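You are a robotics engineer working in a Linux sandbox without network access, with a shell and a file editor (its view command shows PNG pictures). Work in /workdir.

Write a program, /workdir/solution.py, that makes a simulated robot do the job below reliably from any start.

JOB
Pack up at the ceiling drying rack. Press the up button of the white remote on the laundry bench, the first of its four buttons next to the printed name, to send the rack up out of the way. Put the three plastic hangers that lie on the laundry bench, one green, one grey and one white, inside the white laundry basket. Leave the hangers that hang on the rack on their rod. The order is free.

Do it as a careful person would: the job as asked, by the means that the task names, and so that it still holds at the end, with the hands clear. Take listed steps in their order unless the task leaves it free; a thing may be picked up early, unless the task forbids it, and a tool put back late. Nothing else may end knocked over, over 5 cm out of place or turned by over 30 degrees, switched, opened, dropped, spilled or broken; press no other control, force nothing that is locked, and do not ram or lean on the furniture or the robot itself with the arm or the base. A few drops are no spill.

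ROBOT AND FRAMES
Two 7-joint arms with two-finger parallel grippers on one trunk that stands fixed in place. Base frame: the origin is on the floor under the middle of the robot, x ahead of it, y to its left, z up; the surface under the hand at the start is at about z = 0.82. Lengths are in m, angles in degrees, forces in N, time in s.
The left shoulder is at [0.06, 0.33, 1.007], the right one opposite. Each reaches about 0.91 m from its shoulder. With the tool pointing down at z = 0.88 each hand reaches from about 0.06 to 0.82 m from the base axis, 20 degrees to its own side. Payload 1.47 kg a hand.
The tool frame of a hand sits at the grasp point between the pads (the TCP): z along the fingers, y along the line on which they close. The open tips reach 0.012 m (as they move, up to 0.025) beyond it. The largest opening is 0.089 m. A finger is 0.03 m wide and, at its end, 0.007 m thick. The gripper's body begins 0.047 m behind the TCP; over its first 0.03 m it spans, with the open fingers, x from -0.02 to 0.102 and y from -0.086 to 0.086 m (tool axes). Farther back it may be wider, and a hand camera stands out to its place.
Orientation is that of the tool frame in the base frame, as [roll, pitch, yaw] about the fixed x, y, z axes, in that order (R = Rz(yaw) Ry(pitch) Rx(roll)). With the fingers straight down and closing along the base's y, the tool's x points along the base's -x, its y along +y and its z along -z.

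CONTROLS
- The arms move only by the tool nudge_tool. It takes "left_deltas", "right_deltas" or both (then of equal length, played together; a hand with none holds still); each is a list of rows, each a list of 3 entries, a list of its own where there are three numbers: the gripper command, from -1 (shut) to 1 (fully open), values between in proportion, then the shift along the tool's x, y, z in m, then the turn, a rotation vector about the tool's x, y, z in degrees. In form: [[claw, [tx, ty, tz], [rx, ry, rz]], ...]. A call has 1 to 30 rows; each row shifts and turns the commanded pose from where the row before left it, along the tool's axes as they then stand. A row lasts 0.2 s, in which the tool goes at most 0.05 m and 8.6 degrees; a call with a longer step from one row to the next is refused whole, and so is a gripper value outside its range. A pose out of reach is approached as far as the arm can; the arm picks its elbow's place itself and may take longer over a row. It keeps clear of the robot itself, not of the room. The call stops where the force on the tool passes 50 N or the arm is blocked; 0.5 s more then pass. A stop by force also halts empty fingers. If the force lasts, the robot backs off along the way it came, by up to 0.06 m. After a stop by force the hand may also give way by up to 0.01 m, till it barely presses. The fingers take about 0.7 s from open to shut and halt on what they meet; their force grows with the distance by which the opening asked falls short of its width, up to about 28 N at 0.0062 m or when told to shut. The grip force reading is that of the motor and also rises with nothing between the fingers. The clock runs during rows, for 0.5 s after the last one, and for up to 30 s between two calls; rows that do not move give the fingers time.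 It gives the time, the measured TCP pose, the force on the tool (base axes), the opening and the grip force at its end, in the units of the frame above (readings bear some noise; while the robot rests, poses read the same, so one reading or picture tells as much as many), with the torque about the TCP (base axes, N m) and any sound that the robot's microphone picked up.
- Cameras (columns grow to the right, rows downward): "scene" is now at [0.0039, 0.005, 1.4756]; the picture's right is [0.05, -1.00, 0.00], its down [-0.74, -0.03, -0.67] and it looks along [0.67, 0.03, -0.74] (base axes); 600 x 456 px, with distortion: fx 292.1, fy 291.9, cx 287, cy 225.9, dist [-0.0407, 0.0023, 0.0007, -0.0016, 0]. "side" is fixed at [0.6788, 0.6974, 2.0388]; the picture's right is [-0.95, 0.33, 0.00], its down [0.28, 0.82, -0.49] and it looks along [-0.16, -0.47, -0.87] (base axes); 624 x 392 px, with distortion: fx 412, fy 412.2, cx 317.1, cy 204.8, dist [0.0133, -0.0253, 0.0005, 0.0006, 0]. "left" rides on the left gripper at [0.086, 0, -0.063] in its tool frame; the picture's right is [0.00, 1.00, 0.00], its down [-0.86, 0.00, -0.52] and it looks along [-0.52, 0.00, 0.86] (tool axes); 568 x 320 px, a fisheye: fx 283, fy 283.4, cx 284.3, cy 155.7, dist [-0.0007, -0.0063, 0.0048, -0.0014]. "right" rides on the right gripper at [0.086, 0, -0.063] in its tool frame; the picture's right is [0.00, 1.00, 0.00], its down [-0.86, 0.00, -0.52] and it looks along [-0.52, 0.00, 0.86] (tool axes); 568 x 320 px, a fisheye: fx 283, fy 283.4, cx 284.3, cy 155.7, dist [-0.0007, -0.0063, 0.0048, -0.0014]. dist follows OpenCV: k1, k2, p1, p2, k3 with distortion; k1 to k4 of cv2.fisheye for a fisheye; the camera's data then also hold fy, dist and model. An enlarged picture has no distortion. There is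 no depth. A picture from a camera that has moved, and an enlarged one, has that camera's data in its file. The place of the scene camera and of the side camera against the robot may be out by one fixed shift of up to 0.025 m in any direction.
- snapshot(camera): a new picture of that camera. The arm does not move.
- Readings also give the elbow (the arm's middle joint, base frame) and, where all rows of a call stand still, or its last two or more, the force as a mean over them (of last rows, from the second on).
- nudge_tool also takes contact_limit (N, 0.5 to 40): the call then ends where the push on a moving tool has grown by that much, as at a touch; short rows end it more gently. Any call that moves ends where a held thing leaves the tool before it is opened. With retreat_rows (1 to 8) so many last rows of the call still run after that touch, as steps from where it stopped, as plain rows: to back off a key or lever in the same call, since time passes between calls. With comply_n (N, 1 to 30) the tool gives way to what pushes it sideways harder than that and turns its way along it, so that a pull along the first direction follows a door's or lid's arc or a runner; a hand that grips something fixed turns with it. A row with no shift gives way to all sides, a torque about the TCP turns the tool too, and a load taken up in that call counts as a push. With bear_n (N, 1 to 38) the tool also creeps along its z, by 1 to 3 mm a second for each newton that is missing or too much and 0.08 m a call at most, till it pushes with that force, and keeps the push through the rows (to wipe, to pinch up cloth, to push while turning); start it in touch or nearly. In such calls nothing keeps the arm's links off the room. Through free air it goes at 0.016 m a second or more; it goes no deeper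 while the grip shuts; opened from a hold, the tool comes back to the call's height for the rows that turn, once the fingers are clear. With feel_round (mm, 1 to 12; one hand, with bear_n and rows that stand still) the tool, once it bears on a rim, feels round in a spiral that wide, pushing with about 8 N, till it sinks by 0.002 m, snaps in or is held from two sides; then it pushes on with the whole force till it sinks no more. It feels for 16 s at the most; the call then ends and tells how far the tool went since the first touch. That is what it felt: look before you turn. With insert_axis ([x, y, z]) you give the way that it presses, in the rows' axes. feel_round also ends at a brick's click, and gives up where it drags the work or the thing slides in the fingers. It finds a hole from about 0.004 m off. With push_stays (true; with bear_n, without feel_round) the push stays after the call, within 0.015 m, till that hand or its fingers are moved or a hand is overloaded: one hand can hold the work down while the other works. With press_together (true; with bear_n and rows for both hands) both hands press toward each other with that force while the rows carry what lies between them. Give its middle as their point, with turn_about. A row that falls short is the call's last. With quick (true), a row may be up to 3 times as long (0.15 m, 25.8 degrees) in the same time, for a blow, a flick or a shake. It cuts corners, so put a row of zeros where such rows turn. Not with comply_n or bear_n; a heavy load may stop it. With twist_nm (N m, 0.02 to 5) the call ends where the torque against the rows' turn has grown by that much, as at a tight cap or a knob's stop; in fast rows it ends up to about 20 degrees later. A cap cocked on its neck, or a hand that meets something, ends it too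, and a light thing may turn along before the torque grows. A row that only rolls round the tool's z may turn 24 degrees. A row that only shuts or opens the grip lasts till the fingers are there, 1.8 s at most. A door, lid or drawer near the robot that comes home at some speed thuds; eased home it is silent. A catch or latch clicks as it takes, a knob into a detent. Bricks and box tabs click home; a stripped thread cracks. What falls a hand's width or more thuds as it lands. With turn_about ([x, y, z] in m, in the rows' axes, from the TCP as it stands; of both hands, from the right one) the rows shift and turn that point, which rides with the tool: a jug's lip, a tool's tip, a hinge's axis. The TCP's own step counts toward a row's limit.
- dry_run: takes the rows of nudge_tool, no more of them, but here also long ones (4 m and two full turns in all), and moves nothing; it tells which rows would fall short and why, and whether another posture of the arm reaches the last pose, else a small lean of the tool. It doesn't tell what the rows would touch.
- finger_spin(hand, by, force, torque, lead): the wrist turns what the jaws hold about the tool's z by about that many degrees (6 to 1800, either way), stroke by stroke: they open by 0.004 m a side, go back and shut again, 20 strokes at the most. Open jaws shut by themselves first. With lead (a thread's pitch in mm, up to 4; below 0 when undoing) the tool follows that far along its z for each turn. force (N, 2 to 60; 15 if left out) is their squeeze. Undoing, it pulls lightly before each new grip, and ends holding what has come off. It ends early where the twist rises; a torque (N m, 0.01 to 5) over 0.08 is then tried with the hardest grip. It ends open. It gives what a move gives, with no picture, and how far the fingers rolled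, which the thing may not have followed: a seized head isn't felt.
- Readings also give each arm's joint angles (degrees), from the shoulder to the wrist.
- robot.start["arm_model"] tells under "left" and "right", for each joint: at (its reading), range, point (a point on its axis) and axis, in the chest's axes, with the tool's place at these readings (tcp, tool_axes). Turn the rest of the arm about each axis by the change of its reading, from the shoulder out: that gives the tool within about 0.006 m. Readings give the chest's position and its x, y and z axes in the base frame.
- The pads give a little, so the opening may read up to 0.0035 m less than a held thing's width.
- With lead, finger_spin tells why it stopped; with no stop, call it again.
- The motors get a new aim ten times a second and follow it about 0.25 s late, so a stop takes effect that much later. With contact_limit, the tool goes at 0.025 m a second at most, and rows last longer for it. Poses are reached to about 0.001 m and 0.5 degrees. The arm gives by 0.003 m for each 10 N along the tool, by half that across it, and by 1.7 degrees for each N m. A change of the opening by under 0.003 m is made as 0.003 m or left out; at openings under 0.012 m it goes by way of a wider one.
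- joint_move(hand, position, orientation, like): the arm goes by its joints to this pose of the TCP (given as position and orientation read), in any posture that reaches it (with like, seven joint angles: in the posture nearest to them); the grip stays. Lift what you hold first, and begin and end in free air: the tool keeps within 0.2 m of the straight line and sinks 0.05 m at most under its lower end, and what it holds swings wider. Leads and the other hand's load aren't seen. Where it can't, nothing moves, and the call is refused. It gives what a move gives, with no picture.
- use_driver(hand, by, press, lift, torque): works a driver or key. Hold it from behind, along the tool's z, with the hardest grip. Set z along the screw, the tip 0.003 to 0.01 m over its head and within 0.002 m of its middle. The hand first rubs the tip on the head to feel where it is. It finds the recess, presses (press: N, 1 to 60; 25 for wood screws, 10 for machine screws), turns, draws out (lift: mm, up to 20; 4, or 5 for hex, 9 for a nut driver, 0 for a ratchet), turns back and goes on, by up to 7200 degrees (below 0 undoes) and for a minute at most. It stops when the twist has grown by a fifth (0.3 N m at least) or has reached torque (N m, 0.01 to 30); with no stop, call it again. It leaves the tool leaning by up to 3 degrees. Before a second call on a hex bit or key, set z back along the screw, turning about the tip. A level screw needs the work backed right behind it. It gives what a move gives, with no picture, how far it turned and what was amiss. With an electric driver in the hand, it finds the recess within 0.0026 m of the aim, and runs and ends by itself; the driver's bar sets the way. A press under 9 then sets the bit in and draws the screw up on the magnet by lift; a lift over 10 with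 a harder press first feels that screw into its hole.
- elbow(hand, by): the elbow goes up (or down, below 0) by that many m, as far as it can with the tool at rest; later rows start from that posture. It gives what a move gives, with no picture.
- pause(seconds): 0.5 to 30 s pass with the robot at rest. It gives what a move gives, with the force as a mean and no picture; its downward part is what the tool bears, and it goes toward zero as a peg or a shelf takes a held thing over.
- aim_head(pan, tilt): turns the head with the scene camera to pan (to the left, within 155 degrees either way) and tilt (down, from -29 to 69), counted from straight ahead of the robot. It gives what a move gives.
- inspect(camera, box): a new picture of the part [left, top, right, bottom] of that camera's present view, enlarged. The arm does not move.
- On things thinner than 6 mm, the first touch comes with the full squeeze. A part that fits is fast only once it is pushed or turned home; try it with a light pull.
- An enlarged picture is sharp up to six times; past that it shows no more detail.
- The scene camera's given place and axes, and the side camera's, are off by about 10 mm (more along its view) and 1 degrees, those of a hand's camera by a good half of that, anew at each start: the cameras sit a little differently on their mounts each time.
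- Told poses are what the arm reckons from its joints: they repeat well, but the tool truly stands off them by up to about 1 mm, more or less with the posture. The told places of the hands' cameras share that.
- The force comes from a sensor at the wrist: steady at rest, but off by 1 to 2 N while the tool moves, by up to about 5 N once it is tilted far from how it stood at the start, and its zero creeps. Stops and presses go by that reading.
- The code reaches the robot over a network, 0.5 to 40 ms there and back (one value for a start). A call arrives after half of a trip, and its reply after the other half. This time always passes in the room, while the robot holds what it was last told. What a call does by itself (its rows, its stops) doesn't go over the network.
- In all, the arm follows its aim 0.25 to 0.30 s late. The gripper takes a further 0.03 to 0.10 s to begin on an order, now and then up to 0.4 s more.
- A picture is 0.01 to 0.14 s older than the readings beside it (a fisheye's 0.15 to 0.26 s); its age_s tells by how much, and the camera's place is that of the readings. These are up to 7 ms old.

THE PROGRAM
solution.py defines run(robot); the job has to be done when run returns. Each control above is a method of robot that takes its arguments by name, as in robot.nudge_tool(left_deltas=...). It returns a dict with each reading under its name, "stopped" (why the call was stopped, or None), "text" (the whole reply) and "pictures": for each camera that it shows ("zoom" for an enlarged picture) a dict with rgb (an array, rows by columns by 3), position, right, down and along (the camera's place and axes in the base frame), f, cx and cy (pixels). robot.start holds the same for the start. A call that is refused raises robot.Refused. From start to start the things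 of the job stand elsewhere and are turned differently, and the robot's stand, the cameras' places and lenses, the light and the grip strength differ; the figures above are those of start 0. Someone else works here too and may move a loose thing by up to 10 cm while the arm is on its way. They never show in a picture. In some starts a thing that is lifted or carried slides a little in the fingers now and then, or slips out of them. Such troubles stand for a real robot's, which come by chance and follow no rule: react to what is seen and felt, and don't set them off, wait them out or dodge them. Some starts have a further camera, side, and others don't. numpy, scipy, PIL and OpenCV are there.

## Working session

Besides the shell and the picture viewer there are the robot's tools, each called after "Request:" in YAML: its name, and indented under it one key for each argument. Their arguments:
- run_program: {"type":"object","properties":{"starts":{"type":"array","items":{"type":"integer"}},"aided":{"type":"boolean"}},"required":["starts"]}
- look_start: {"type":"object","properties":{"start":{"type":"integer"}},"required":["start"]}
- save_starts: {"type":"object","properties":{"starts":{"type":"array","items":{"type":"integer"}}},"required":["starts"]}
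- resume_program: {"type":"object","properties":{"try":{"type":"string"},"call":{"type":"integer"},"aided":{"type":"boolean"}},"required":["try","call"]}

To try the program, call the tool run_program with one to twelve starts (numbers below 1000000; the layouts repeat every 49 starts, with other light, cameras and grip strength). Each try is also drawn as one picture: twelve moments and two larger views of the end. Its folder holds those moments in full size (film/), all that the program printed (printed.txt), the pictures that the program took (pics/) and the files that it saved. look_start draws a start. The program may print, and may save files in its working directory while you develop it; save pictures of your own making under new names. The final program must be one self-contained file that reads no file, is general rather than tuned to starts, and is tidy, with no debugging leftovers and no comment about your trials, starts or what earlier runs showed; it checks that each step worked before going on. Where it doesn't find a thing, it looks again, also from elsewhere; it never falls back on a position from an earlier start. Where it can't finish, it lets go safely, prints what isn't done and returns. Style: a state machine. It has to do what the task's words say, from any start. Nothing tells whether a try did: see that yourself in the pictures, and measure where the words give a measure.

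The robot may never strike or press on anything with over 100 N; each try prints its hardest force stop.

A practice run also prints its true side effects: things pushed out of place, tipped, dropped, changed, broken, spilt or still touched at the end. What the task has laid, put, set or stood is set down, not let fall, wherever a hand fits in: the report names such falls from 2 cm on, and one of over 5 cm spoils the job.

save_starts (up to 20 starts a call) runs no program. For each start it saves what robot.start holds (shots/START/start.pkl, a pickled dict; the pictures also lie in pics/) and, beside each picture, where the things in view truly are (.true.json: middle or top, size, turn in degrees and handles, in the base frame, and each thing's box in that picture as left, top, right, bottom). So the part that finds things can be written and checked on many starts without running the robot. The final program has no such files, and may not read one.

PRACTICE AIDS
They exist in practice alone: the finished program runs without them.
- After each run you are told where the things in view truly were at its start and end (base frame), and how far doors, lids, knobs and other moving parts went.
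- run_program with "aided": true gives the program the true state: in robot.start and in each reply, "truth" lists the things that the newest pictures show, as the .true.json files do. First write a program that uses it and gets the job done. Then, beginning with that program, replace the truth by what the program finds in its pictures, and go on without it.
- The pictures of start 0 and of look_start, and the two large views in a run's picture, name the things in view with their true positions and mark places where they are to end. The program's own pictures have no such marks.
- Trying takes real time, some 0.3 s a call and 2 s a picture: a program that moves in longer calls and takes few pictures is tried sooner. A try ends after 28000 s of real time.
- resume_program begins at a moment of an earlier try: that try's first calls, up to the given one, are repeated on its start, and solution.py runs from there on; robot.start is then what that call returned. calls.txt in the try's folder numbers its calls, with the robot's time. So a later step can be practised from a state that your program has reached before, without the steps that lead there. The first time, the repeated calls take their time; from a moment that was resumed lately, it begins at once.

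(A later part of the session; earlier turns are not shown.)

```bash
cd /workdir/dev; cat p3_plan.py; cat p4_body.py
```

```text
# ---------------------------------------------------------------- arm model and paths

SHOULDER = {hand: np.array([0.06, 0.33 * SIDE[hand], 1.007]) for hand in HANDS}
UPPER_ARM, FOREARM, FOREARM_BEND = 0.2977, 0.3512, 12.75 * DEG
WRIST_BACK, WRIST_ASIDE = 0.247, 0.076
MOST_STRETCH = 0.628  # from the shoulder to the wrist
MOST_TWIST = 155 * DEG  # of the hand against the arm's heading
MARGIN = 0.035
POSE_SCALE = np.array([1, 1, 1, 0.3, 0.3, 0.3])


def hanger_spheres():
    bars = [resample(bar, 0.025) for bar in hanger_bars()]
    hook = np.array([[0, 50, 4], [-20, 80, 6], [20, 80, 6], [-14, 101, 6], [14, 101, 6], [0, 106, 4]]) / 1000
    flat = np.vstack(bars + [hook])
    return np.c_[flat[:, :2], np.zeros(len(flat))], flat[:, 2] / 2


HANGER_POINTS, HANGER_RADII = hanger_spheres()


def hand_spheres(gap):
    pairs = np.array([[0, gap / 2 + 0.004, -0.010, 0.016], [0, gap / 2 + 0.010, 0.020, 0.020],
                      [0, gap / 4 + 0.035, 0.060, 0.030], [0, 0.020, 0.105, 0.045]])
    singles = np.array([[0, 0, 0.155, 0.046], [0, 0, 0.205, 0.046], [0, 0, 0.255, 0.046],
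                        [0.086, 0, 0.065, 0.028], [0.055, 0, 0.110, 0.025], [-0.045, 0, 0.125, 0.025]])
    spheres = np.vstack([pairs, pairs * [1, -1, 1, 1], singles])
    return spheres[:, :3], spheres[:, 3]


def arm_spheres(hand, poses):
    """Spheres round the links with the elbow up, and how far the arm is stretched."""
    shoulder, up = SHOULDER[hand], axes_of(poses)[:, :, 2]
    flange = poses[:, :3] + WRIST_BACK * up
    forearm = unit(flange - shoulder)
    for _ in range(3):
        wrist = flange - WRIST_ASIDE * unit(forearm - (forearm * up).sum(1, keepdims=True) * up)
        stretch = np.linalg.norm(wrist - shoulder, axis=1, keepdims=True)
        along = (wrist - shoulder) / stretch
        aside = unit(np.cross([0.0, 0.0, 1.0], along))
        ahead = np.minimum((UPPER_ARM ** 2 - FOREARM ** 2 + stretch ** 2) / (2 * stretch), UPPER_ARM)
        elbow = shoulder + ahead * along + np.sqrt(np.maximum(UPPER_ARM ** 2 - ahead ** 2, 0)) * np.cross(along, aside)
        direct = unit(wrist - elbow)
        forearm = math.cos(FOREARM_BEND) * direct - math.sin(FOREARM_BEND) * np.cross(direct, aside)
    spheres = [(wrist - back * forearm + sign * wide * aside, radius) for sign in (-1, 1)
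               for back, wide, radius in ((0, 0.04, 0.048), (0.06, 0.04, 0.048), (0.12, 0.02, 0.048))]
    spheres += [(wrist - back * forearm, 0.052) for back in (0.18, 0.24, 0.30)]
    spheres += [(elbow + sign * 0.04 * aside, 0.06) for sign in (-1, 1)] + [((elbow + shoulder) / 2, 0.06)]
    return np.stack([centre for centre, _ in spheres], 1), np.array([r for _, r in spheres]), stretch[:, 0]


def arm_heading(hand, poses):
    return np.arctan2(poses[..., 1] - SHOULDER[hand][1], poses[..., 0] - SHOULDER[hand][0])


def within_twist(hand, pose):
    """The same pose with the yaw that the wrist can reach."""
    heading = arm_heading(hand, pose)
    return pose_of(*pose[:3], heading + wrap(pose[3] - heading), pose[4:])


def hinge(values):
    return np.square(np.maximum(values, 0))


class Planner:
    """Judges a hand's poses and bends its paths. "held" is a hanger's pose in the hand's frame."""

    def __init__(self, hand, basket, gap, held=None):
        self.hand, self.basket = hand, basket
        self.points, self.radii = hand_spheres(gap)
        if held is not None:
            self.points = np.vstack([self.points, to_room(held, HANGER_POINTS)])
            self.radii = np.r_[self.radii, HANGER_RADII]

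    def measure(self, poses):
        """Each sphere's room to the basket, the carried spheres, and the excess stretch and twist."""
        links, link_radii, stretch = arm_spheres(self.hand, poses)
        carried = to_room(poses, self.points)
        room = basket_distance(self.basket, np.concatenate([links, carried], 1)) - np.r_[link_radii, self.radii]
        twist = np.abs(poses[:, 3] - arm_heading(self.hand, poses))
        return room, carried, stretch - MOST_STRETCH, twist - MOST_TWIST

    def strain(self, poses, lowest=0.0):
        room, carried, stretch, twist = self.measure(poses)
        near_trunk = hinge(0.18 - carried[..., 0]).sum(1)
        low = hinge(BENCH_Z + lowest - (carried[..., 2] - self.radii)).sum(1) if lowest else 0
        return (hinge(MARGIN - room).sum(1) + near_trunk + low + 4 * hinge(stretch) + 0.2 * hinge(twist)
                + 0.001 * np.square(poses[:, 4:]).sum(1))

    def worst(self, path):
        """The least room along a path; below 0 where it touches the basket or is out of reach."""
        room, _, stretch, twist = self.measure(np.atleast_2d(path))
        return min(room.min(), 0.015 - stretch.max(), (15 * DEG - twist.max()) / 5)

    def ease(self, poses, free, lowest=0.0):
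        """Moves the free entries of a row of poses a little and evenly, to lessen their strain."""
        probes = np.vstack([np.zeros(6), 2e-4 * np.eye(6)])

        def cost(flat):
            shifts = flat.reshape(-1, 6) * free
            tried = poses + (shifts + probes[:, None]) / POSE_SCALE
            strain = self.strain(tried.reshape(-1, 6), lowest).reshape(7, -1)
            steps = np.diff(shifts, axis=0)
            slope = (strain[1:] - strain[0]).T / 2e-4 + 0.02 * shifts
            slope[1:] += 0.4 * steps
            slope[:-1] -= 0.4 * steps
            total = strain[0].sum() + 0.01 * np.square(shifts).sum() + 0.2 * np.square(steps).sum()
            return total, (slope * free).ravel()

        shifts = np.zeros(poses.size)
        for _ in range(8):
            shifts = minimize(cost, shifts, jac=True, method="L-BFGS-B", bounds=np.c_[shifts - 0.015, shifts + 0.015],
                              options={"maxiter": 15, "ftol": 1e-9}).x
        return poses + shifts.reshape(-1, 6) * free / POSE_SCALE

    def path(self, vias, free_end=(0, 0, 0, 0, 0, 0)):
        poses = resample(np.array(vias) * POSE_SCALE, 0.04) / POSE_SCALE
        free = np.ones_like(poses)
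        free[0], free[-1] = 0, free_end
        return self.ease(poses, free, lowest=0.025)


# ---------------------------------------------------------------- ways to move a hanger

GRASP_GAP = 0.036
GRASP_HEIGHT = TIP_NARROW - HANGER_THICKNESS / 2  # of the TCP over a gripped hanger's middle
HOVER_HEIGHT = 0.09
CARRY_Z = RIM_Z + 0.09
# Where a hanger can be pinched: x, y, the bar's heading, and a cost for being off its balance.
GRASP_SITES = [(0.094, -0.027, -16.5 * DEG, 0.0), (-0.094, -0.027, 16.5 * DEG, 0.0), (0.0, -0.0425, 0.0, 0.003)]


def beds(basket):
    """The two poses in which a hanger lies on the basket's floor."""
    floor = 0.004 + HANGER_THICKNESS / 2 - BASKET_HEIGHT
    return [compose(basket, pose_of(0, sign * 0.012, floor, (1 - sign) * math.pi / 2)) for sign in (1, -1)]


def way_out(basket, hanger):
    """The level shift after which a hanger beside the basket can rise past the rim."""
    points = to_room(hanger, HANGER_POINTS)
    headings = np.arange(0, 360, 10) * DEG
    shifts = np.arange(0, 0.25, 0.01)[:, None, None] * np.c_[np.cos(headings), np.sin(headings), 0 * headings]
    shifts = shifts.reshape(-1, 3)
    local = to_local(basket, points + shifts[:, None])
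    room = rounded_box_distance(local[..., 0], local[..., 1], *BASKET_RIM).min(1)
    return shifts[np.argmax(np.minimum(room, MARGIN + 0.005) - 0.3 * np.linalg.norm(shifts, axis=1))]


def carry_path(hand, basket, start, held, bed):
    """From a pose beside the basket or over it, down to the pose that lays the hanger on its bed."""
    planner = Planner(hand, basket, GRASP_GAP, held)
    end = within_twist(hand, compose(bed, invert(held)))
    top, over = raised(start, max(start[2], CARRY_Z)), raised(end, CARRY_Z)
    turned = np.r_[0.6 * top[:3] + 0.4 * over[:3], over[3:]]
    path = np.vstack([planner.path([start, top, turned, over, raised(end, end[2] + 0.04)]), end])
    return path, planner.worst(path)


def grasp_options(basket, hanger):
    """Rows of cost, hand, the hand's pose in the hanger's frame and a bed, the cheapest first."""
    options = []
    for hand, (x, y, heading, cost), flip, bed in itertools.product(HANDS, GRASP_SITES, (0, math.pi), beds(basket)):
        grip = pose_of(x, y, GRASP_HEIGHT, heading + flip)
        take, put = (within_twist(hand, compose(pose, grip)) for pose in (hanger, bed))
        poses = np.array([take, raised(take, take[2] + HOVER_HEIGHT), put, raised(put, put[2] + 0.1)])
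        strain = Planner(hand, basket, GRASP_GAP).strain(poses).sum()
        hook_first = to_local(bed, hanger[:3])[1] < 0
        options.append((cost + strain + 0.0002 * (take[3] - put[3]) ** 2 + 0.0004 * hook_first, hand, grip, bed))
    return sorted(options, key=lambda option: option[0])


def press_pose(basket, remote):
    """The hand, and its pose with the shut fingertips on the up button, a little toward the name."""
    tip = to_room(remote, np.array([[*(REMOTE_BUTTONS[0] + [0.002, 0]), 0.002 + TIP_NARROW]]))[0]
    options = []
    for hand, turn in itertools.product(HANDS, (90 * DEG, -90 * DEG)):
        pose = within_twist(hand, pose_of(*tip, remote[3] + turn))
        strain = Planner(hand, basket, 0.0).strain(np.array([pose, raised(pose, pose[2] + 0.07)])).sum()
        options.append((strain + 0.0002 * (pose[3] - SIDE[hand] * 60 * DEG) ** 2, hand, pose))
    return min(options, key=lambda option: option[0])[1:]

# ---------------------------------------------------------------- the robot

class Body:
    """The robot, its newest readings and the corrections to its cameras' places."""

    def __init__(self, robot):
        self.robot, self.readings = robot, robot.start
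        self.asked_gaps = {hand: FULL_GAP for hand in HANDS}
        self.camera_shifts = {camera: np.zeros(3) for camera in (*HANDS, "scene")}

    def call(self, control, **arguments):
        reply = getattr(self.robot, control)(**arguments)
        if "left_position" in reply:
            self.readings = reply
        return reply

    def gap(self, hand):
        return self.readings[hand + "_finger_gap"]

    def pose(self, hand):
        position = np.array(self.readings[hand + "_position"], float)
        axes = Rotation.from_euler("xyz", self.readings[hand + "_orientation"], degrees=True).as_matrix()
        twist = SIDE[hand] * self.readings[hand + "_joint angles"][6] * DEG
        return pose_from_axes(position, axes * TOOL_FLIP, arm_heading(hand, position) + twist)

    def row(self, hand, start, end):
        axes = axes_of(start) * TOOL_FLIP
        turn = Rotation.from_matrix(axes.T @ (axes_of(end) * TOOL_FLIP)).as_rotvec(degrees=True)
        claw = 2 * self.asked_gaps[hand] / FULL_GAP - 1
        return [claw, ((end[:3] - start[:3]) @ axes).tolist(), turn.tolist()]

    def move(self, hand, path, gap=None, step=0.049, **options):
        """Leads a hand through the poses. Tells whether it got to the last one."""
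        if gap is not None:
            self.asked_gaps[hand] = min(gap, FULL_GAP)
        poses = [self.pose(hand)]
        for pose in np.atleast_2d(path):
            change = pose - poses[-1]
            count = max(np.linalg.norm(change[:3]) / step, np.linalg.norm(change[3:]) / (8.4 * DEG), 1)
            poses += list(np.linspace(poses[-1], pose, math.ceil(count) + 1)[1:])
        poses.append(poses[-1])
        rows = [self.row(hand, start, end) for start, end in zip(poses, poses[1:])]
        for first in range(0, len(rows), 30):
            reply = self.call("nudge_tool", **{hand + "_deltas": rows[first:first + 30]}, **options)
            aim = poses[min(first + 30, len(rows))]
            if reply["stopped"] or np.linalg.norm(self.pose(hand)[:3] - aim[:3]) > 0.008:
                "as was asked" in str(reply["stopped"]) or print("   move ended", hand, str(reply["stopped"])[:62], self.pose(hand), aim, reply["text"][-300:] if not reply["stopped"] else "")  #DBG
                return False
        return True

    def move_to_height(self, hand, z, **options):
        return self.move(hand, raised(self.pose(hand), z), **options)

    def set_gap(self, hand, gap):
        self.asked_gaps[hand] = min(gap, FULL_GAP)
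        still = self.row(hand, self.pose(hand), self.pose(hand))
        self.call("nudge_tool", **{hand + "_deltas": [[still[0], [0, 0, 0], [0, 0, 0]]] * 3})

    def raw_view(self, camera):
        return View(self.call("snapshot", camera=camera)["pictures"][camera])

    def corrected(self, camera, view):
        view, shift = copy.copy(view), self.camera_shifts[camera]
        if camera not in HANDS:
            view.position = view.position + shift
            return view
        view.position = view.position + axes_of(self.pose(camera)) @ shift
        return without_fingers(view, self.pose(camera), self.gap(camera))

    def view(self, camera):
        return self.corrected(camera, self.raw_view(camera))
```

```bash
cd /workdir/dev; cat p5_job.py; cat dbg.py; cat runlib.py
```

```text
# ---------------------------------------------------------------- the job

class State(Enum):
    FIND_BASKET = auto()
    FIND_REMOTE = auto()
    AIM_AT_BUTTON = auto()
    PRESS_BUTTON = auto()
    WATCH_RACK = auto()
    FIND_HANGER = auto()
    AIM_AT_HANGER = auto()
    GRASP = auto()
    LIFT = auto()
    CARRY = auto()
    SET_DOWN = auto()
    VERIFY = auto()
    FINISH = auto()


# Poses of the left hand; the right hand's are their mirror images.
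BASKET_LOOKOUTS = [pose_of(0.30, 0.13, 1.28, -180 * DEG), pose_of(0.36, 0.20, 1.30, -140 * DEG)]
BENCH_LOOKOUTS = [pose_of(0.45, 0.47, 1.17, 90 * DEG, (15 * DEG, 0)),
                  pose_of(0.58, 0.50, 1.12, 90 * DEG, (15 * DEG, 0)),
                  pose_of(0.30, 0.28, 1.20, 90 * DEG, (10 * DEG, 0))]
BENCH_GAZE, RACK_GAZE = {"pan": 0, "tilt": 48}, {"pan": 0, "tilt": -10}
RACK_UP_ELEVATION = 25 * DEG
PRESS_FORCES = (12, 25, 38)
BUTTON_Z = BENCH_Z + REMOTE_TOP + 0.002


def for_hand(hand, pose):
    return pose * [1, SIDE[hand], 1, SIDE[hand], SIDE[hand], 1]


class Job:
    def __init__(self, robot):
        self.body = Body(robot)
        self.visits = Counter()
        self.basket = self.remote = self.hanger = self.held = self.bed = None
        self.hand = "left"
        self.rack_is_up = False
        self.packed = 0

    def run(self):
        state = State.FIND_BASKET
        while state is not None:
            self.visits[state] += 1
            if self.visits[state] > 25 and state is not State.FINISH:
                state = State.FINISH
                continue
            T.state = state.name  #DBG
            print("== %.1f" % self.body.readings["time"], state.name, self.hand)  #DBG
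            state = getattr(self, state.name.lower())()

    # ------------------------------------------------------------ shared moves

    def travel(self, hand, goal, gap=None):
        """Takes an empty hand to a pose, round the basket."""
        start = self.body.pose(hand)
        if np.abs(goal - start).max() < 0.01 and gap is None:
            return True
        vias = [start, goal]
        planner = Planner(hand, self.basket, max(self.body.gap(hand), gap or 0))
        if planner.worst(np.linspace(start, goal, 20)) < min(planner.worst(vias), 0.02) - 0.005:
            vias = [start, raised(start, max(start[2], CARRY_Z)), raised(goal, max(goal[2], CARRY_Z)), goal]
        return self.body.move(hand, planner.path(vias), gap)

    def park(self, lookout=BENCH_LOOKOUTS[0]):
        for hand in sorted(HANDS, key=lambda hand: hand != self.hand):
            self.travel(hand, for_hand(hand, lookout))

    def bench_views(self):
        """Views of the bench, one by one, from ever other places."""
        for lookout in BENCH_LOOKOUTS:
            self.park(lookout)
            for camera in (*HANDS, "scene"):
                yield without_basket(self.body.view(camera), self.basket)

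    def follow_basket(self):
        """Looks whether the basket still stands where it did. Tells how far it has moved."""
        yaws = self.basket[3] + np.arange(-30, 31, 3) * DEG
        pose, score = find_rim([self.body.view("scene")], around(self.basket, 0.15), yaws)
        moved = np.linalg.norm(to_room(pose, RIM_OUTLINE.points) - to_room(self.basket, RIM_OUTLINE.points), axis=1).max()
        print("   basket", pose[:4], "score %.2f moved %.3f" % (score, moved), T.basket(pose))  #DBG
        if score < RIM_SEEN or moved < 0.005:
            return 0.0
        self.basket = pose
        return moved

    # ------------------------------------------------------------ states

    def find_basket(self):
        body = self.body
        body.call("aim_head", **BENCH_GAZE)
        views = []
        for hand in HANDS:
            view = body.raw_view(hand)
            shift, score = hand_camera_shift(view, body.pose(hand))
            print("   calib", hand, shift * 1000, score)  #DBG
            if score > FINGERS_SEEN:
                body.camera_shifts[hand] = shift
            views.append(body.corrected(hand, view))
        basket, score = find_rim(views, BASKET_AREA, np.arange(-90, 90, 3) * DEG)
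        print("   basket", basket[:4], score, T.basket(basket))  #DBG
        if score < RIM_SEEN:
            return State.FINISH
        self.basket = basket
        for hand in HANDS:
            body.move(hand, for_hand(hand, BENCH_LOOKOUTS[0]), gap=GRASP_GAP)
        seen, score = find_rim([body.raw_view("scene")], around(basket, 0.06), basket[3] + np.arange(-4, 5, 2) * DEG, 0.01)
        print("   scene", (basket - seen)[:4], score)  #DBG
        body.camera_shifts["scene"] = (basket - seen)[:3]
        return State.FIND_REMOTE

    def find_remote(self):
        for view in self.bench_views():
            self.remote, score = find_remote(view, BENCH_AREA)
            print("   remote", self.remote[:4], score, T.remote(self.remote))  #DBG
            if score > REMOTE_SEEN:
                return State.AIM_AT_BUTTON
        return State.FIND_HANGER

    def aim_at_button(self):
        body = self.body
        for height in (0.07, 0.015):
            hand, press = press_pose(self.basket, self.remote)
            if hand != self.hand:
                self.park()
            self.hand = hand
            self.travel(hand, raised(press, press[2] + height), gap=0.0)
            seen, score = find_remote(body.view(hand), around(self.remote, 0.13))
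            print("   remote", seen[:4], score, T.remote(seen))  #DBG
            if score < REMOTE_SEEN:
                return State.FIND_REMOTE
            moved = np.linalg.norm(to_room(seen, REMOTE_OUTLINE.points) - to_room(self.remote, REMOTE_OUTLINE.points), axis=1).max()
            self.remote = seen
            if moved > 0.3 * height:
                return State.AIM_AT_BUTTON
        return State.PRESS_BUTTON

    def press_button(self):
        body, hand = self.body, self.hand
        force = PRESS_FORCES[min(self.visits[State.PRESS_BUTTON], len(PRESS_FORCES)) - 1]
        press = press_pose(self.basket, self.remote)[1]
        body.move(hand, raised(press, press[2] + 0.008), step=0.004)
        body.move(hand, raised(press, press[2] - 0.016), step=0.002, contact_limit=force)
        print("   pressed", body.pose(hand)[2], [l for l in body.readings["text"].split("\n") if "heard" in l])  #DBG
        body.move_to_height(hand, press[2] + 0.07)
        return State.WATCH_RACK

    def watch_rack(self):
        body = self.body
        self.park()
        body.call("aim_head", **RACK_GAZE)
        body.call("pause", seconds=15)
        before = None
        for _ in range(10):
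            elevation = lowest_rod_elevation(body.view("scene"))
            print("   rod", elevation / DEG)  #DBG
            if before is not None and abs(elevation - before) < 0.5 * DEG:
                break
            before = elevation
            body.call("pause", seconds=4)
        body.call("aim_head", **BENCH_GAZE)
        self.rack_is_up = elevation > RACK_UP_ELEVATION
        if self.rack_is_up or self.visits[State.PRESS_BUTTON] > len(PRESS_FORCES):
            return State.FIND_HANGER
        return State.FIND_REMOTE

    def find_hanger(self):
        for view in self.bench_views():
            found = find_hangers(view, BENCH_AREA)
            print("   hangers", [(pose[:4], round(float(score), 2), T.hanger(pose)) for pose, score in found])  #DBG
            if found:
                self.hanger = found[0][0]
                return State.AIM_AT_HANGER
        return State.VERIFY

    def aim_at_hanger(self):
        body = self.body
        _, hand, grip, self.bed = grasp_options(self.basket, self.hanger)[0]
        if hand != self.hand:
            self.park()
        self.hand, self.held = hand, invert(grip)
        take = within_twist(hand, compose(self.hanger, grip))
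        self.travel(hand, raised(take, take[2] + HOVER_HEIGHT), gap=GRASP_GAP)
        view = without_basket(body.view(hand), self.basket)
        found = find_hangers(view, around(self.hanger, 0.12), self.hanger[3] + np.arange(-45, 46, 3) * DEG, 3)
        print("   grip", grip[:4], "hangers", [(pose[:4], round(float(score), 2), T.hanger(pose)) for pose, score in found])  #DBG
        if not found:
            return State.FIND_HANGER
        moved = hanger_offset(found[0][0], self.hanger)
        self.hanger = found[0][0]
        return State.GRASP if moved < 0.03 else State.AIM_AT_HANGER

    def grasp(self):
        body, hand = self.body, self.hand
        take = within_twist(hand, compose(self.hanger, invert(self.held)))
        body.move(hand, [raised(take, take[2] + 0.04), raised(take, take[2] + 0.012)], step=0.025)
        body.move(hand, raised(take, take[2] - 0.010), step=0.003, contact_limit=3)
        touch = body.pose(hand)[2]
        print("   touch %.4f" % touch)  #DBG
        if abs(touch - take[2]) < 0.0035:
            body.move(hand, raised(take, touch + 0.0005))
            body.set_gap(hand, 0.0)
            print("   gap", body.gap(hand), T.held(body.pose(hand)))  #DBG
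            if self.holds():
                return State.LIFT
        body.move_to_height(hand, take[2] + HOVER_HEIGHT, gap=GRASP_GAP)
        return State.AIM_AT_HANGER

    def holds(self):
        return self.body.asked_gaps[self.hand] == 0 and self.body.gap(self.hand) > 0.002

    def lift(self):
        body, hand = self.body, self.hand
        start = body.pose(hand)
        pinned = basket_wall_distance(self.basket, to_room(self.hanger, HANGER_POINTS))[0].min() < 0.01
        off_bench = raised(start, start[2] + (0.001 if pinned else 0.02))
        out = off_bench + np.r_[way_out(self.basket, self.hanger), 0, 0, 0]
        body.move(hand, [off_bench, out, raised(out, start[2] + 0.06)], step=0.015)
        if not self.holds():
            return self.lost()
        view = without_basket(body.view(hand), self.basket)
        seen, score = fit([view], HANGER_OUTLINE, "pale", compose(body.pose(hand), self.held), [0.003, 0.003, 0.001, 0.02, 0.04, 0.04], 0.35)
        print("   in hand", compose(invert(body.pose(hand)), seen), score, T.held(body.pose(hand)))  #DBG
        return State.CARRY

    def lost(self):
        print("   LOST", self.body.pose(self.hand), T.all())  #DBG
        body = self.body
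        body.move_to_height(self.hand, max(body.pose(self.hand)[2], BENCH_Z + 0.1))
        print("   REST", T.all())  #DBG
        return State.FIND_HANGER

    def carry(self):
        body, hand = self.body, self.hand
        self.bed = min(beds(self.basket), key=lambda bed: hanger_offset(bed, self.bed))
        path, room = carry_path(hand, self.basket, body.pose(hand), self.held, self.bed)
        over = np.flatnonzero(path[:, 2] > CARRY_Z - 0.035)[-1]
        body.move(hand, path[:over + 1])
        print("   room", room, body.gap(hand), T.held(body.pose(hand)))  #DBG
        if not self.holds():
            return self.lost()
        if self.follow_basket() > 0.015:
            return State.CARRY
        body.view(hand)  #DBG
        print("   ", T.held(body.pose(hand)))  #DBG
        return State.SET_DOWN

    def set_down(self):
        body, hand = self.body, self.hand
        self.bed = min(beds(self.basket), key=lambda bed: hanger_offset(bed, self.bed))
        path, room = carry_path(hand, self.basket, body.pose(hand), self.held, self.bed)
        end = path[-1]
        body.move(hand, path[:-1])
        print("   low", body.gap(hand), T.held(body.pose(hand)))  #DBG
        if self.holds():
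            body.move(hand, raised(end, end[2] - 0.01), step=0.004, contact_limit=3)
        print("   down %.4f" % (body.pose(hand)[2] - end[2]), body.gap(hand), T.held(body.pose(hand)))  #DBG
        if not self.holds():
            return self.lost()
        body.set_gap(hand, body.gap(hand) + 0.012)
        body.move(hand, [raised(body.pose(hand), end[2] + 0.04), *path[-3::-1]], step=0.03)
        body.view(hand)  #DBG
        print("   ", T.all())  #DBG
        self.packed += 1
        return State.VERIFY if self.packed >= HANGER_COUNT else State.FIND_HANGER

    def verify(self):
        return State.FINISH

    def finish(self):
        if self.basket is not None:
            self.park()
        print("rack", self.rack_is_up, "packed", self.packed)


def run(robot):
    robot = T.wrap(robot)  #DBG
    Job(robot).run()
    T.save()  #DBG

import pickle as _pickle
np.set_printoptions(precision=3, suppress=True, linewidth=220)
_out = open('dbg.txt', 'w') if __name__ != 'sol' else None
_print = print
def print(*a):
    if _out: _print(*a, file=_out, flush=True)
    if not str(a[0]).startswith(('  ', '==')): _print(*a)
class _T:
    def __init__(s): s.log = []; s.things = []; s.remote_t = None; s.basket_t = None
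    def wrap(s, robot):
        class W:
            start = robot.start; Refused = robot.Refused
            def __getattr__(w, name):
                def f(**kw):
                    r = getattr(robot, name)(**kw); s.note(name, kw, r); return r
                return f
        s.note('start', {}, robot.start); return W()
    def note(s, name, kw, r):
        s.log.append((name, kw, {k: v for k, v in r.items() if k != 'pictures'}, getattr(s, 'state', '')))
        s.things = r.get('truth') or []
        for l in r.get('text', '').split('\n'):
            if 'heard' in l: print('   [%d %.1f] %s' % (len(s.log) - 1, r.get('time', -1), l))
        for t in s.things:
            if t['name'] == 'laundry basket': s.basket_t = t
            if t['name'] == 'rack up button': s.remote_t = t
    def hs(s): return [t for t in s.things if t['name'] == 'plastic hanger' and t['centre'][2] < 1.3]
    def basket(s, p):
        t = s.basket_t
        return '' if t is None else 'err %s %.1f' % ((p[:2] - t['centre'][:2]) * 1000, wrap(p[3] - t['yaw'] * DEG, math.pi) / DEG)
    def remote(s, p):
        t = s.remote_t
        return '' if t is None else 'err %s' % ((to_room(p, np.array([[*REMOTE_BUTTONS[0], 0]]))[0, :2] - t['centre'][:2]) * 1000)
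    def hanger(s, p):
        if not s.hs(): return ''
        t = min(s.hs(), key=lambda t: np.linalg.norm(p[:3] - t['centre']))
        return 'err %s %.1f' % (np.round((p[:3] - t['centre']) * 1000), wrap(p[3] - t['yaw'] * DEG) / DEG)
    def held(s, p):
        if not s.hs(): return ''
        t = min(s.hs(), key=lambda t: np.linalg.norm(p[:3] - t['centre']))
        return 'true %s yaw %.0f tilt %s span %.3f' % (to_local(p, np.array(t['centre'])), wrap(t['yaw'] * DEG - p[3]) / DEG, t['tilt'], t['foot_top_z'][1] - t['foot_top_z'][0])
    def all(s): return [(t['centre'], t['yaw'], t['tilt'], t['foot_top_z']) for t in s.hs()]
    def save(s): _pickle.dump(s.log, open('log.pkl', 'wb'))
T = _T()
import glob,pickle,re,os
import numpy as np
from cam import load
def shots(run):
    """[(file, camera, readings, truth, state)]"""
    run=run if '/' in run else '/workdir/runs/'+run
    log=pickle.load(open(run+'/log.pkl','rb')); fs=[f for f in sorted(glob.glob(run+'/pics/*.png')) if not os.path.basename(f).startswith('000')]
    out=[]; last=None; k=0
    for e in log:
        n,kw,r=e[:3]
        if 'left_position' in r: last=r
        if n in('snapshot','inspect'):
            out.append(dict(f=fs[k],cam=kw['camera'],r=last,truth=r.get('truth') or [],state=e[3] if len(e)>3 else '',run=run)); k+=1
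    return out
def shifts(run):
    run=run if '/' in run else '/workdir/runs/'+run
    t=open(run+'/dbg.txt' if os.path.exists(run+'/dbg.txt') else run+'/printed.txt').read(); d={}
    for h in('left','right'):
        d[h]=np.array(re.search(r'calib %s \[(.*?)\]'%h,t).group(1).split(),float)/1000
    d['scene']=np.array(re.search(r'scene \[(.*?)\]',t).group(1).split(),float)[:3]
    return d
def view(m,s):
    b=m.Body.__new__(m.Body); b.readings=s['r']; b.camera_shifts=shifts(s['run'])
    return b.corrected(s['cam'],m.View(load(s['f']))), b
```

```bash
cd /workdir/dev; cat x5.py; cat t3.py; cat t7.py; cat data.py; cat cam.py; cat mosaic.py; ls /workdir/runs; ls /workdir/runs/012*
```

```text
class Dropper(Job):
    drops = 0
    def find_remote(self): return State.FIND_HANGER
    def carry(self):
        body, hand = self.body, self.hand
        path, room = carry_path(hand, self.basket, body.pose(hand), self.held, self.bed)
        centres = np.array([compose(p, self.held)[:3] for p in path])
        level = basket_wall_distance(self.basket, centres)[0]
        last = np.flatnonzero(level > -0.07)[-1]; first = np.flatnonzero(path[:, 2] > 1.1)[0]
        k = self.rng.integers(first, last + 1)
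        poses = [body.pose(hand)] + list(path[:k + 3])
        rows = [body.row(hand, a, b) for a, b in zip(poses, poses[1:])]
        for r in rows[k:]: r[0] = -0.3
        body.asked_gaps[hand] = 0.031
        for i in range(0, len(rows), 30): body.call("nudge_tool", **{hand + "_deltas": rows[i:i + 30]})
        body.call("pause", seconds=2)
        self.park()
        for c in (hand, "scene"): body.view(c)
        print("   DROP", hand, k - first, "/", last - first, "level %.3f" % level[k], T.all())
        self.drops += 1
        return State.FIND_HANGER if self.drops < 7 else State.FINISH
    def find_hanger(self):
        found = []
        self.park()
        for c in HANDS: found += find_hangers(without_basket(self.body.view(c), self.basket), BENCH_AREA)
        if not found: return State.FINISH
        self.hanger = found[self.rng.integers(len(found))][0]
        return State.AIM_AT_HANGER

def run(robot):
    robot = T.wrap(robot)
    job = Dropper(robot); job.rng = np.random.default_rng(int(robot.start["left_position"][0] * 1e4))
    try: job.run()
    finally: T.save()
from build import *; from data import *; import time,sys
m=module(['p1_head','p2_vision','p3_plan']); DEG=m.DEG
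np.set_printoptions(precision=3,suppress=True,linewidth=200)
for n in (list(map(int,sys.argv[1:])) or starts()):
    if n>48 or n in (8,23): continue
    s,th=get(n); x,y,yaw=basket(th); B=m.pose_of(x,y,m.RIM_Z,yaw*DEG)
    for t in th:
        if t['name']!='plastic hanger' or t['centre'][2]>0.9: continue
        t0=time.time()
        H=m.pose_of(*t['centre'],t['yaw']*DEG)
        c,hand,grip,bed=m.grasp_options(B,H)[0]
        take=m.within_twist(hand,m.compose(H,grip)); sh=m.way_out(B,H)
        st=take+np.r_[sh[:2],0.02,0,0,0]
        path,w=m.carry_path(hand,B,st,m.invert(grip),bed)
        P=m.Planner(hand,B,m.GRASP_GAP)
        room,_,stretch,tw=P.measure(path)
        print(n,B[:2],H[:2],hand[0],grip[:2],'yaw %4.0f->%4.0f'%(take[3]/DEG,path[-1,3]/DEG),'c %.4f'%c,'out',sh[:2],'worst %.3f arm %.3f str %.3f lean %.0f'%(w,room.min(),stretch.max(),np.linalg.norm(path[:,4:],axis=1).max()/DEG),len(path),'%.1fs'%(time.time()-t0))
from build import *; from runlib import *; import sys
m=module(); DEG=m.DEG
def run(v,ch,absol,start,spread,blur):
    def sc(poses,bl):
        a,sh=v.edges_along(m.HANGER_OUTLINE,poses,ch,bl)
        if absol: a=np.abs(a)
        return a.sum(1)/np.maximum(sh.sum(1),0.3*a.shape[1])
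    p=start
    for bl,share in((2*blur,1),(blur,.3)): p=m.climb(lambda P:sc(P,bl),p,share*np.array(spread),rounds=7)
    return p,sc(p,blur)[0]
for r in ('011_start0','011_start1','011_start4'):
    for s in shots(r)[2:]:
        h=s['cam']
        if h=='scene' or abs(s['r'][h+'_position'][1])>0.2: continue
        v,b=view(m,s); hs=[t for t in s['truth'] if t['name']=='plastic hanger' and abs(t['centre'][1])<0.2]
        t=max(hs,key=lambda t:t['centre'][2]); H=m.pose_of(*t['centre'],t['yaw']*DEG); held=H[2]>1
        o=[]
        for ch,ab in(('pale',0),('bright',0),('bright',1),('white',1)):
            sp=[.004,.004,.002,.02,.06,.06] if held else [.005,.005,0,.03,0,0]
            bl=m.blur_at(v,H)
            p,q=run(v,ch,ab,H,sp,bl); p2,q2=run(v,ch,ab,H+[0.02,0.04,0,0.5,0,0],sp,bl)
            o.append('%s%s %.2f (%.2f) e%3.0f'%(ch,'|'*ab,q,q2,np.linalg.norm(p[:3]-H[:3])*1000))
        print(r[-1],'held' if held else 'bed ',len(hs),' '.join(o))
import pickle,json,glob,os
import numpy as np
def starts():
    return sorted(int(x) for x in os.listdir('/workdir/shots') if os.path.exists(f'/workdir/shots/{x}/start.pkl'))
def get(n):
    s=pickle.load(open(f'/workdir/shots/{n}/start.pkl','rb')); th={}
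    for f in glob.glob(f'/workdir/shots/{n}/pics/*.true.json'):
        for t in json.load(open(f))['things']: th[(t['name'],tuple(t.get('centre',[])))]=t
    return s,list(th.values())
def basket(th):
    b=[t for t in th if t['name']=='laundry basket'][0]; h=np.array(b['handles']); d=h[0]-h[1]
    yaw=(np.degrees(np.arctan2(d[1],d[0]))+90)%180-90
    return b['centre'][0],b['centre'][1],yaw
import numpy as np, cv2, json
def project(pic, P):
    d = np.asarray(P, float) - np.asarray(pic['position'])
    x, y, z = d @ np.asarray(pic['right']), d @ np.asarray(pic['down']), d @ np.asarray(pic['along'])
    k = pic.get('dist'); model = pic.get('model')
    if model == 'fisheye':
        r = np.hypot(x, y) + 1e-12; t = np.arctan2(r, z); t2 = t * t
        s = t * (1 + t2 * (k[0] + t2 * (k[1] + t2 * (k[2] + t2 * k[3])))) / r
        a, b, ok = x * s, y * s, t < 1.15
    else:
        zz = np.maximum(z, 1e-6); a, b = x / zz, y / zz; r2 = a * a + b * b; ok = (z > 0) & (r2 < 2.6)
        if k is not None:
            s = 1 + r2 * (k[0] + r2 * (k[1] + r2 * k[4]))
            a, b = a * s + 2 * k[2] * a * b + k[3] * (r2 + 2 * a * a), b * s + k[2] * (r2 + 2 * b * b) + 2 * k[3] * a * b
    u, v = pic['cx'] + pic['f'] * a, pic['cy'] + pic.get('fy', pic['f']) * b
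    h, w = pic['rgb'].shape[:2]
    return u, v, ok & (u >= 0) & (v >= 0) & (u <= w - 1) & (v <= h - 1)
def ortho(pic, c, yaw, us, vs, z):
    a = np.radians(yaw); ex = np.array([np.cos(a), np.sin(a), 0]); ey = np.array([-np.sin(a), np.cos(a), 0])
    U, V = np.meshgrid(us, vs)
    P = np.array([c[0], c[1], z]) + U[..., None] * ex + V[..., None] * ey
    u, v, ok = project(pic, P)
    im = cv2.remap(pic['rgb'], u.astype('f4'), v.astype('f4'), cv2.INTER_CUBIC); im[~ok] = 0
    return im
def load(path):
    p = json.load(open(path[:-4] + '.json')); p['rgb'] = cv2.imread(path)[..., ::-1].copy()
    for k in ('position', 'right', 'down', 'along'): p[k] = np.array(p[k])
    return p
import sys,cv2,numpy as np
def mosaic(files,out,cols=3,w=600,labels=None):
    ims=[]
    for i,f in enumerate(files):
        im=cv2.imread(f) if isinstance(f,str) else f
        im=cv2.resize(im,(w,int(im.shape[0]*w/im.shape[1])),interpolation=cv2.INTER_AREA if w<im.shape[1] else cv2.INTER_CUBIC)
        if labels: cv2.putText(im,str(labels[i]),(5,22),0,0.7,(0,0,255),2)
        ims.append(im)
    h=max(i.shape[0] for i in ims)
    ims=[np.pad(i,((0,h-i.shape[0]),(0,0),(0,0))) for i in ims]
    while len(ims)%cols: ims.append(np.zeros_like(ims[0]))
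    cv2.imwrite(out,np.vstack([np.hstack(ims[i:i+cols]) for i in range(0,len(ims),cols)]))
005_start0
006_start0
007_start0
008_start0
009_start0
010_start0
010_start2
010_start7
011_start0
011_start1
011_start2
011_start3
011_start4
011_start5
012_start10
012_start12
012_start13
012_start14
012_start15
012_start7
/workdir/runs/012_start10:
calls.txt
dbg.txt
film
film.png
log.pkl
pics
printed.txt
solution.py

/workdir/runs/012_start12:
calls.txt
dbg.txt
film
film.png
log.pkl
pics
printed.txt
solution.py

/workdir/runs/012_start13:
calls.txt
dbg.txt
film
film.png
log.pkl
pics
printed.txt
solution.py

/workdir/runs/012_start14:
calls.txt
dbg.txt
film
film.png
log.pkl
pics
printed.txt
solution.py

/workdir/runs/012_start15:
calls.txt
dbg.txt
film
film.png
log.pkl
pics
printed.txt
solution.py

/workdir/runs/012_start7:
calls.txt
dbg.txt
film
film.png
log.pkl
pics
printed.txt
solution.py
```

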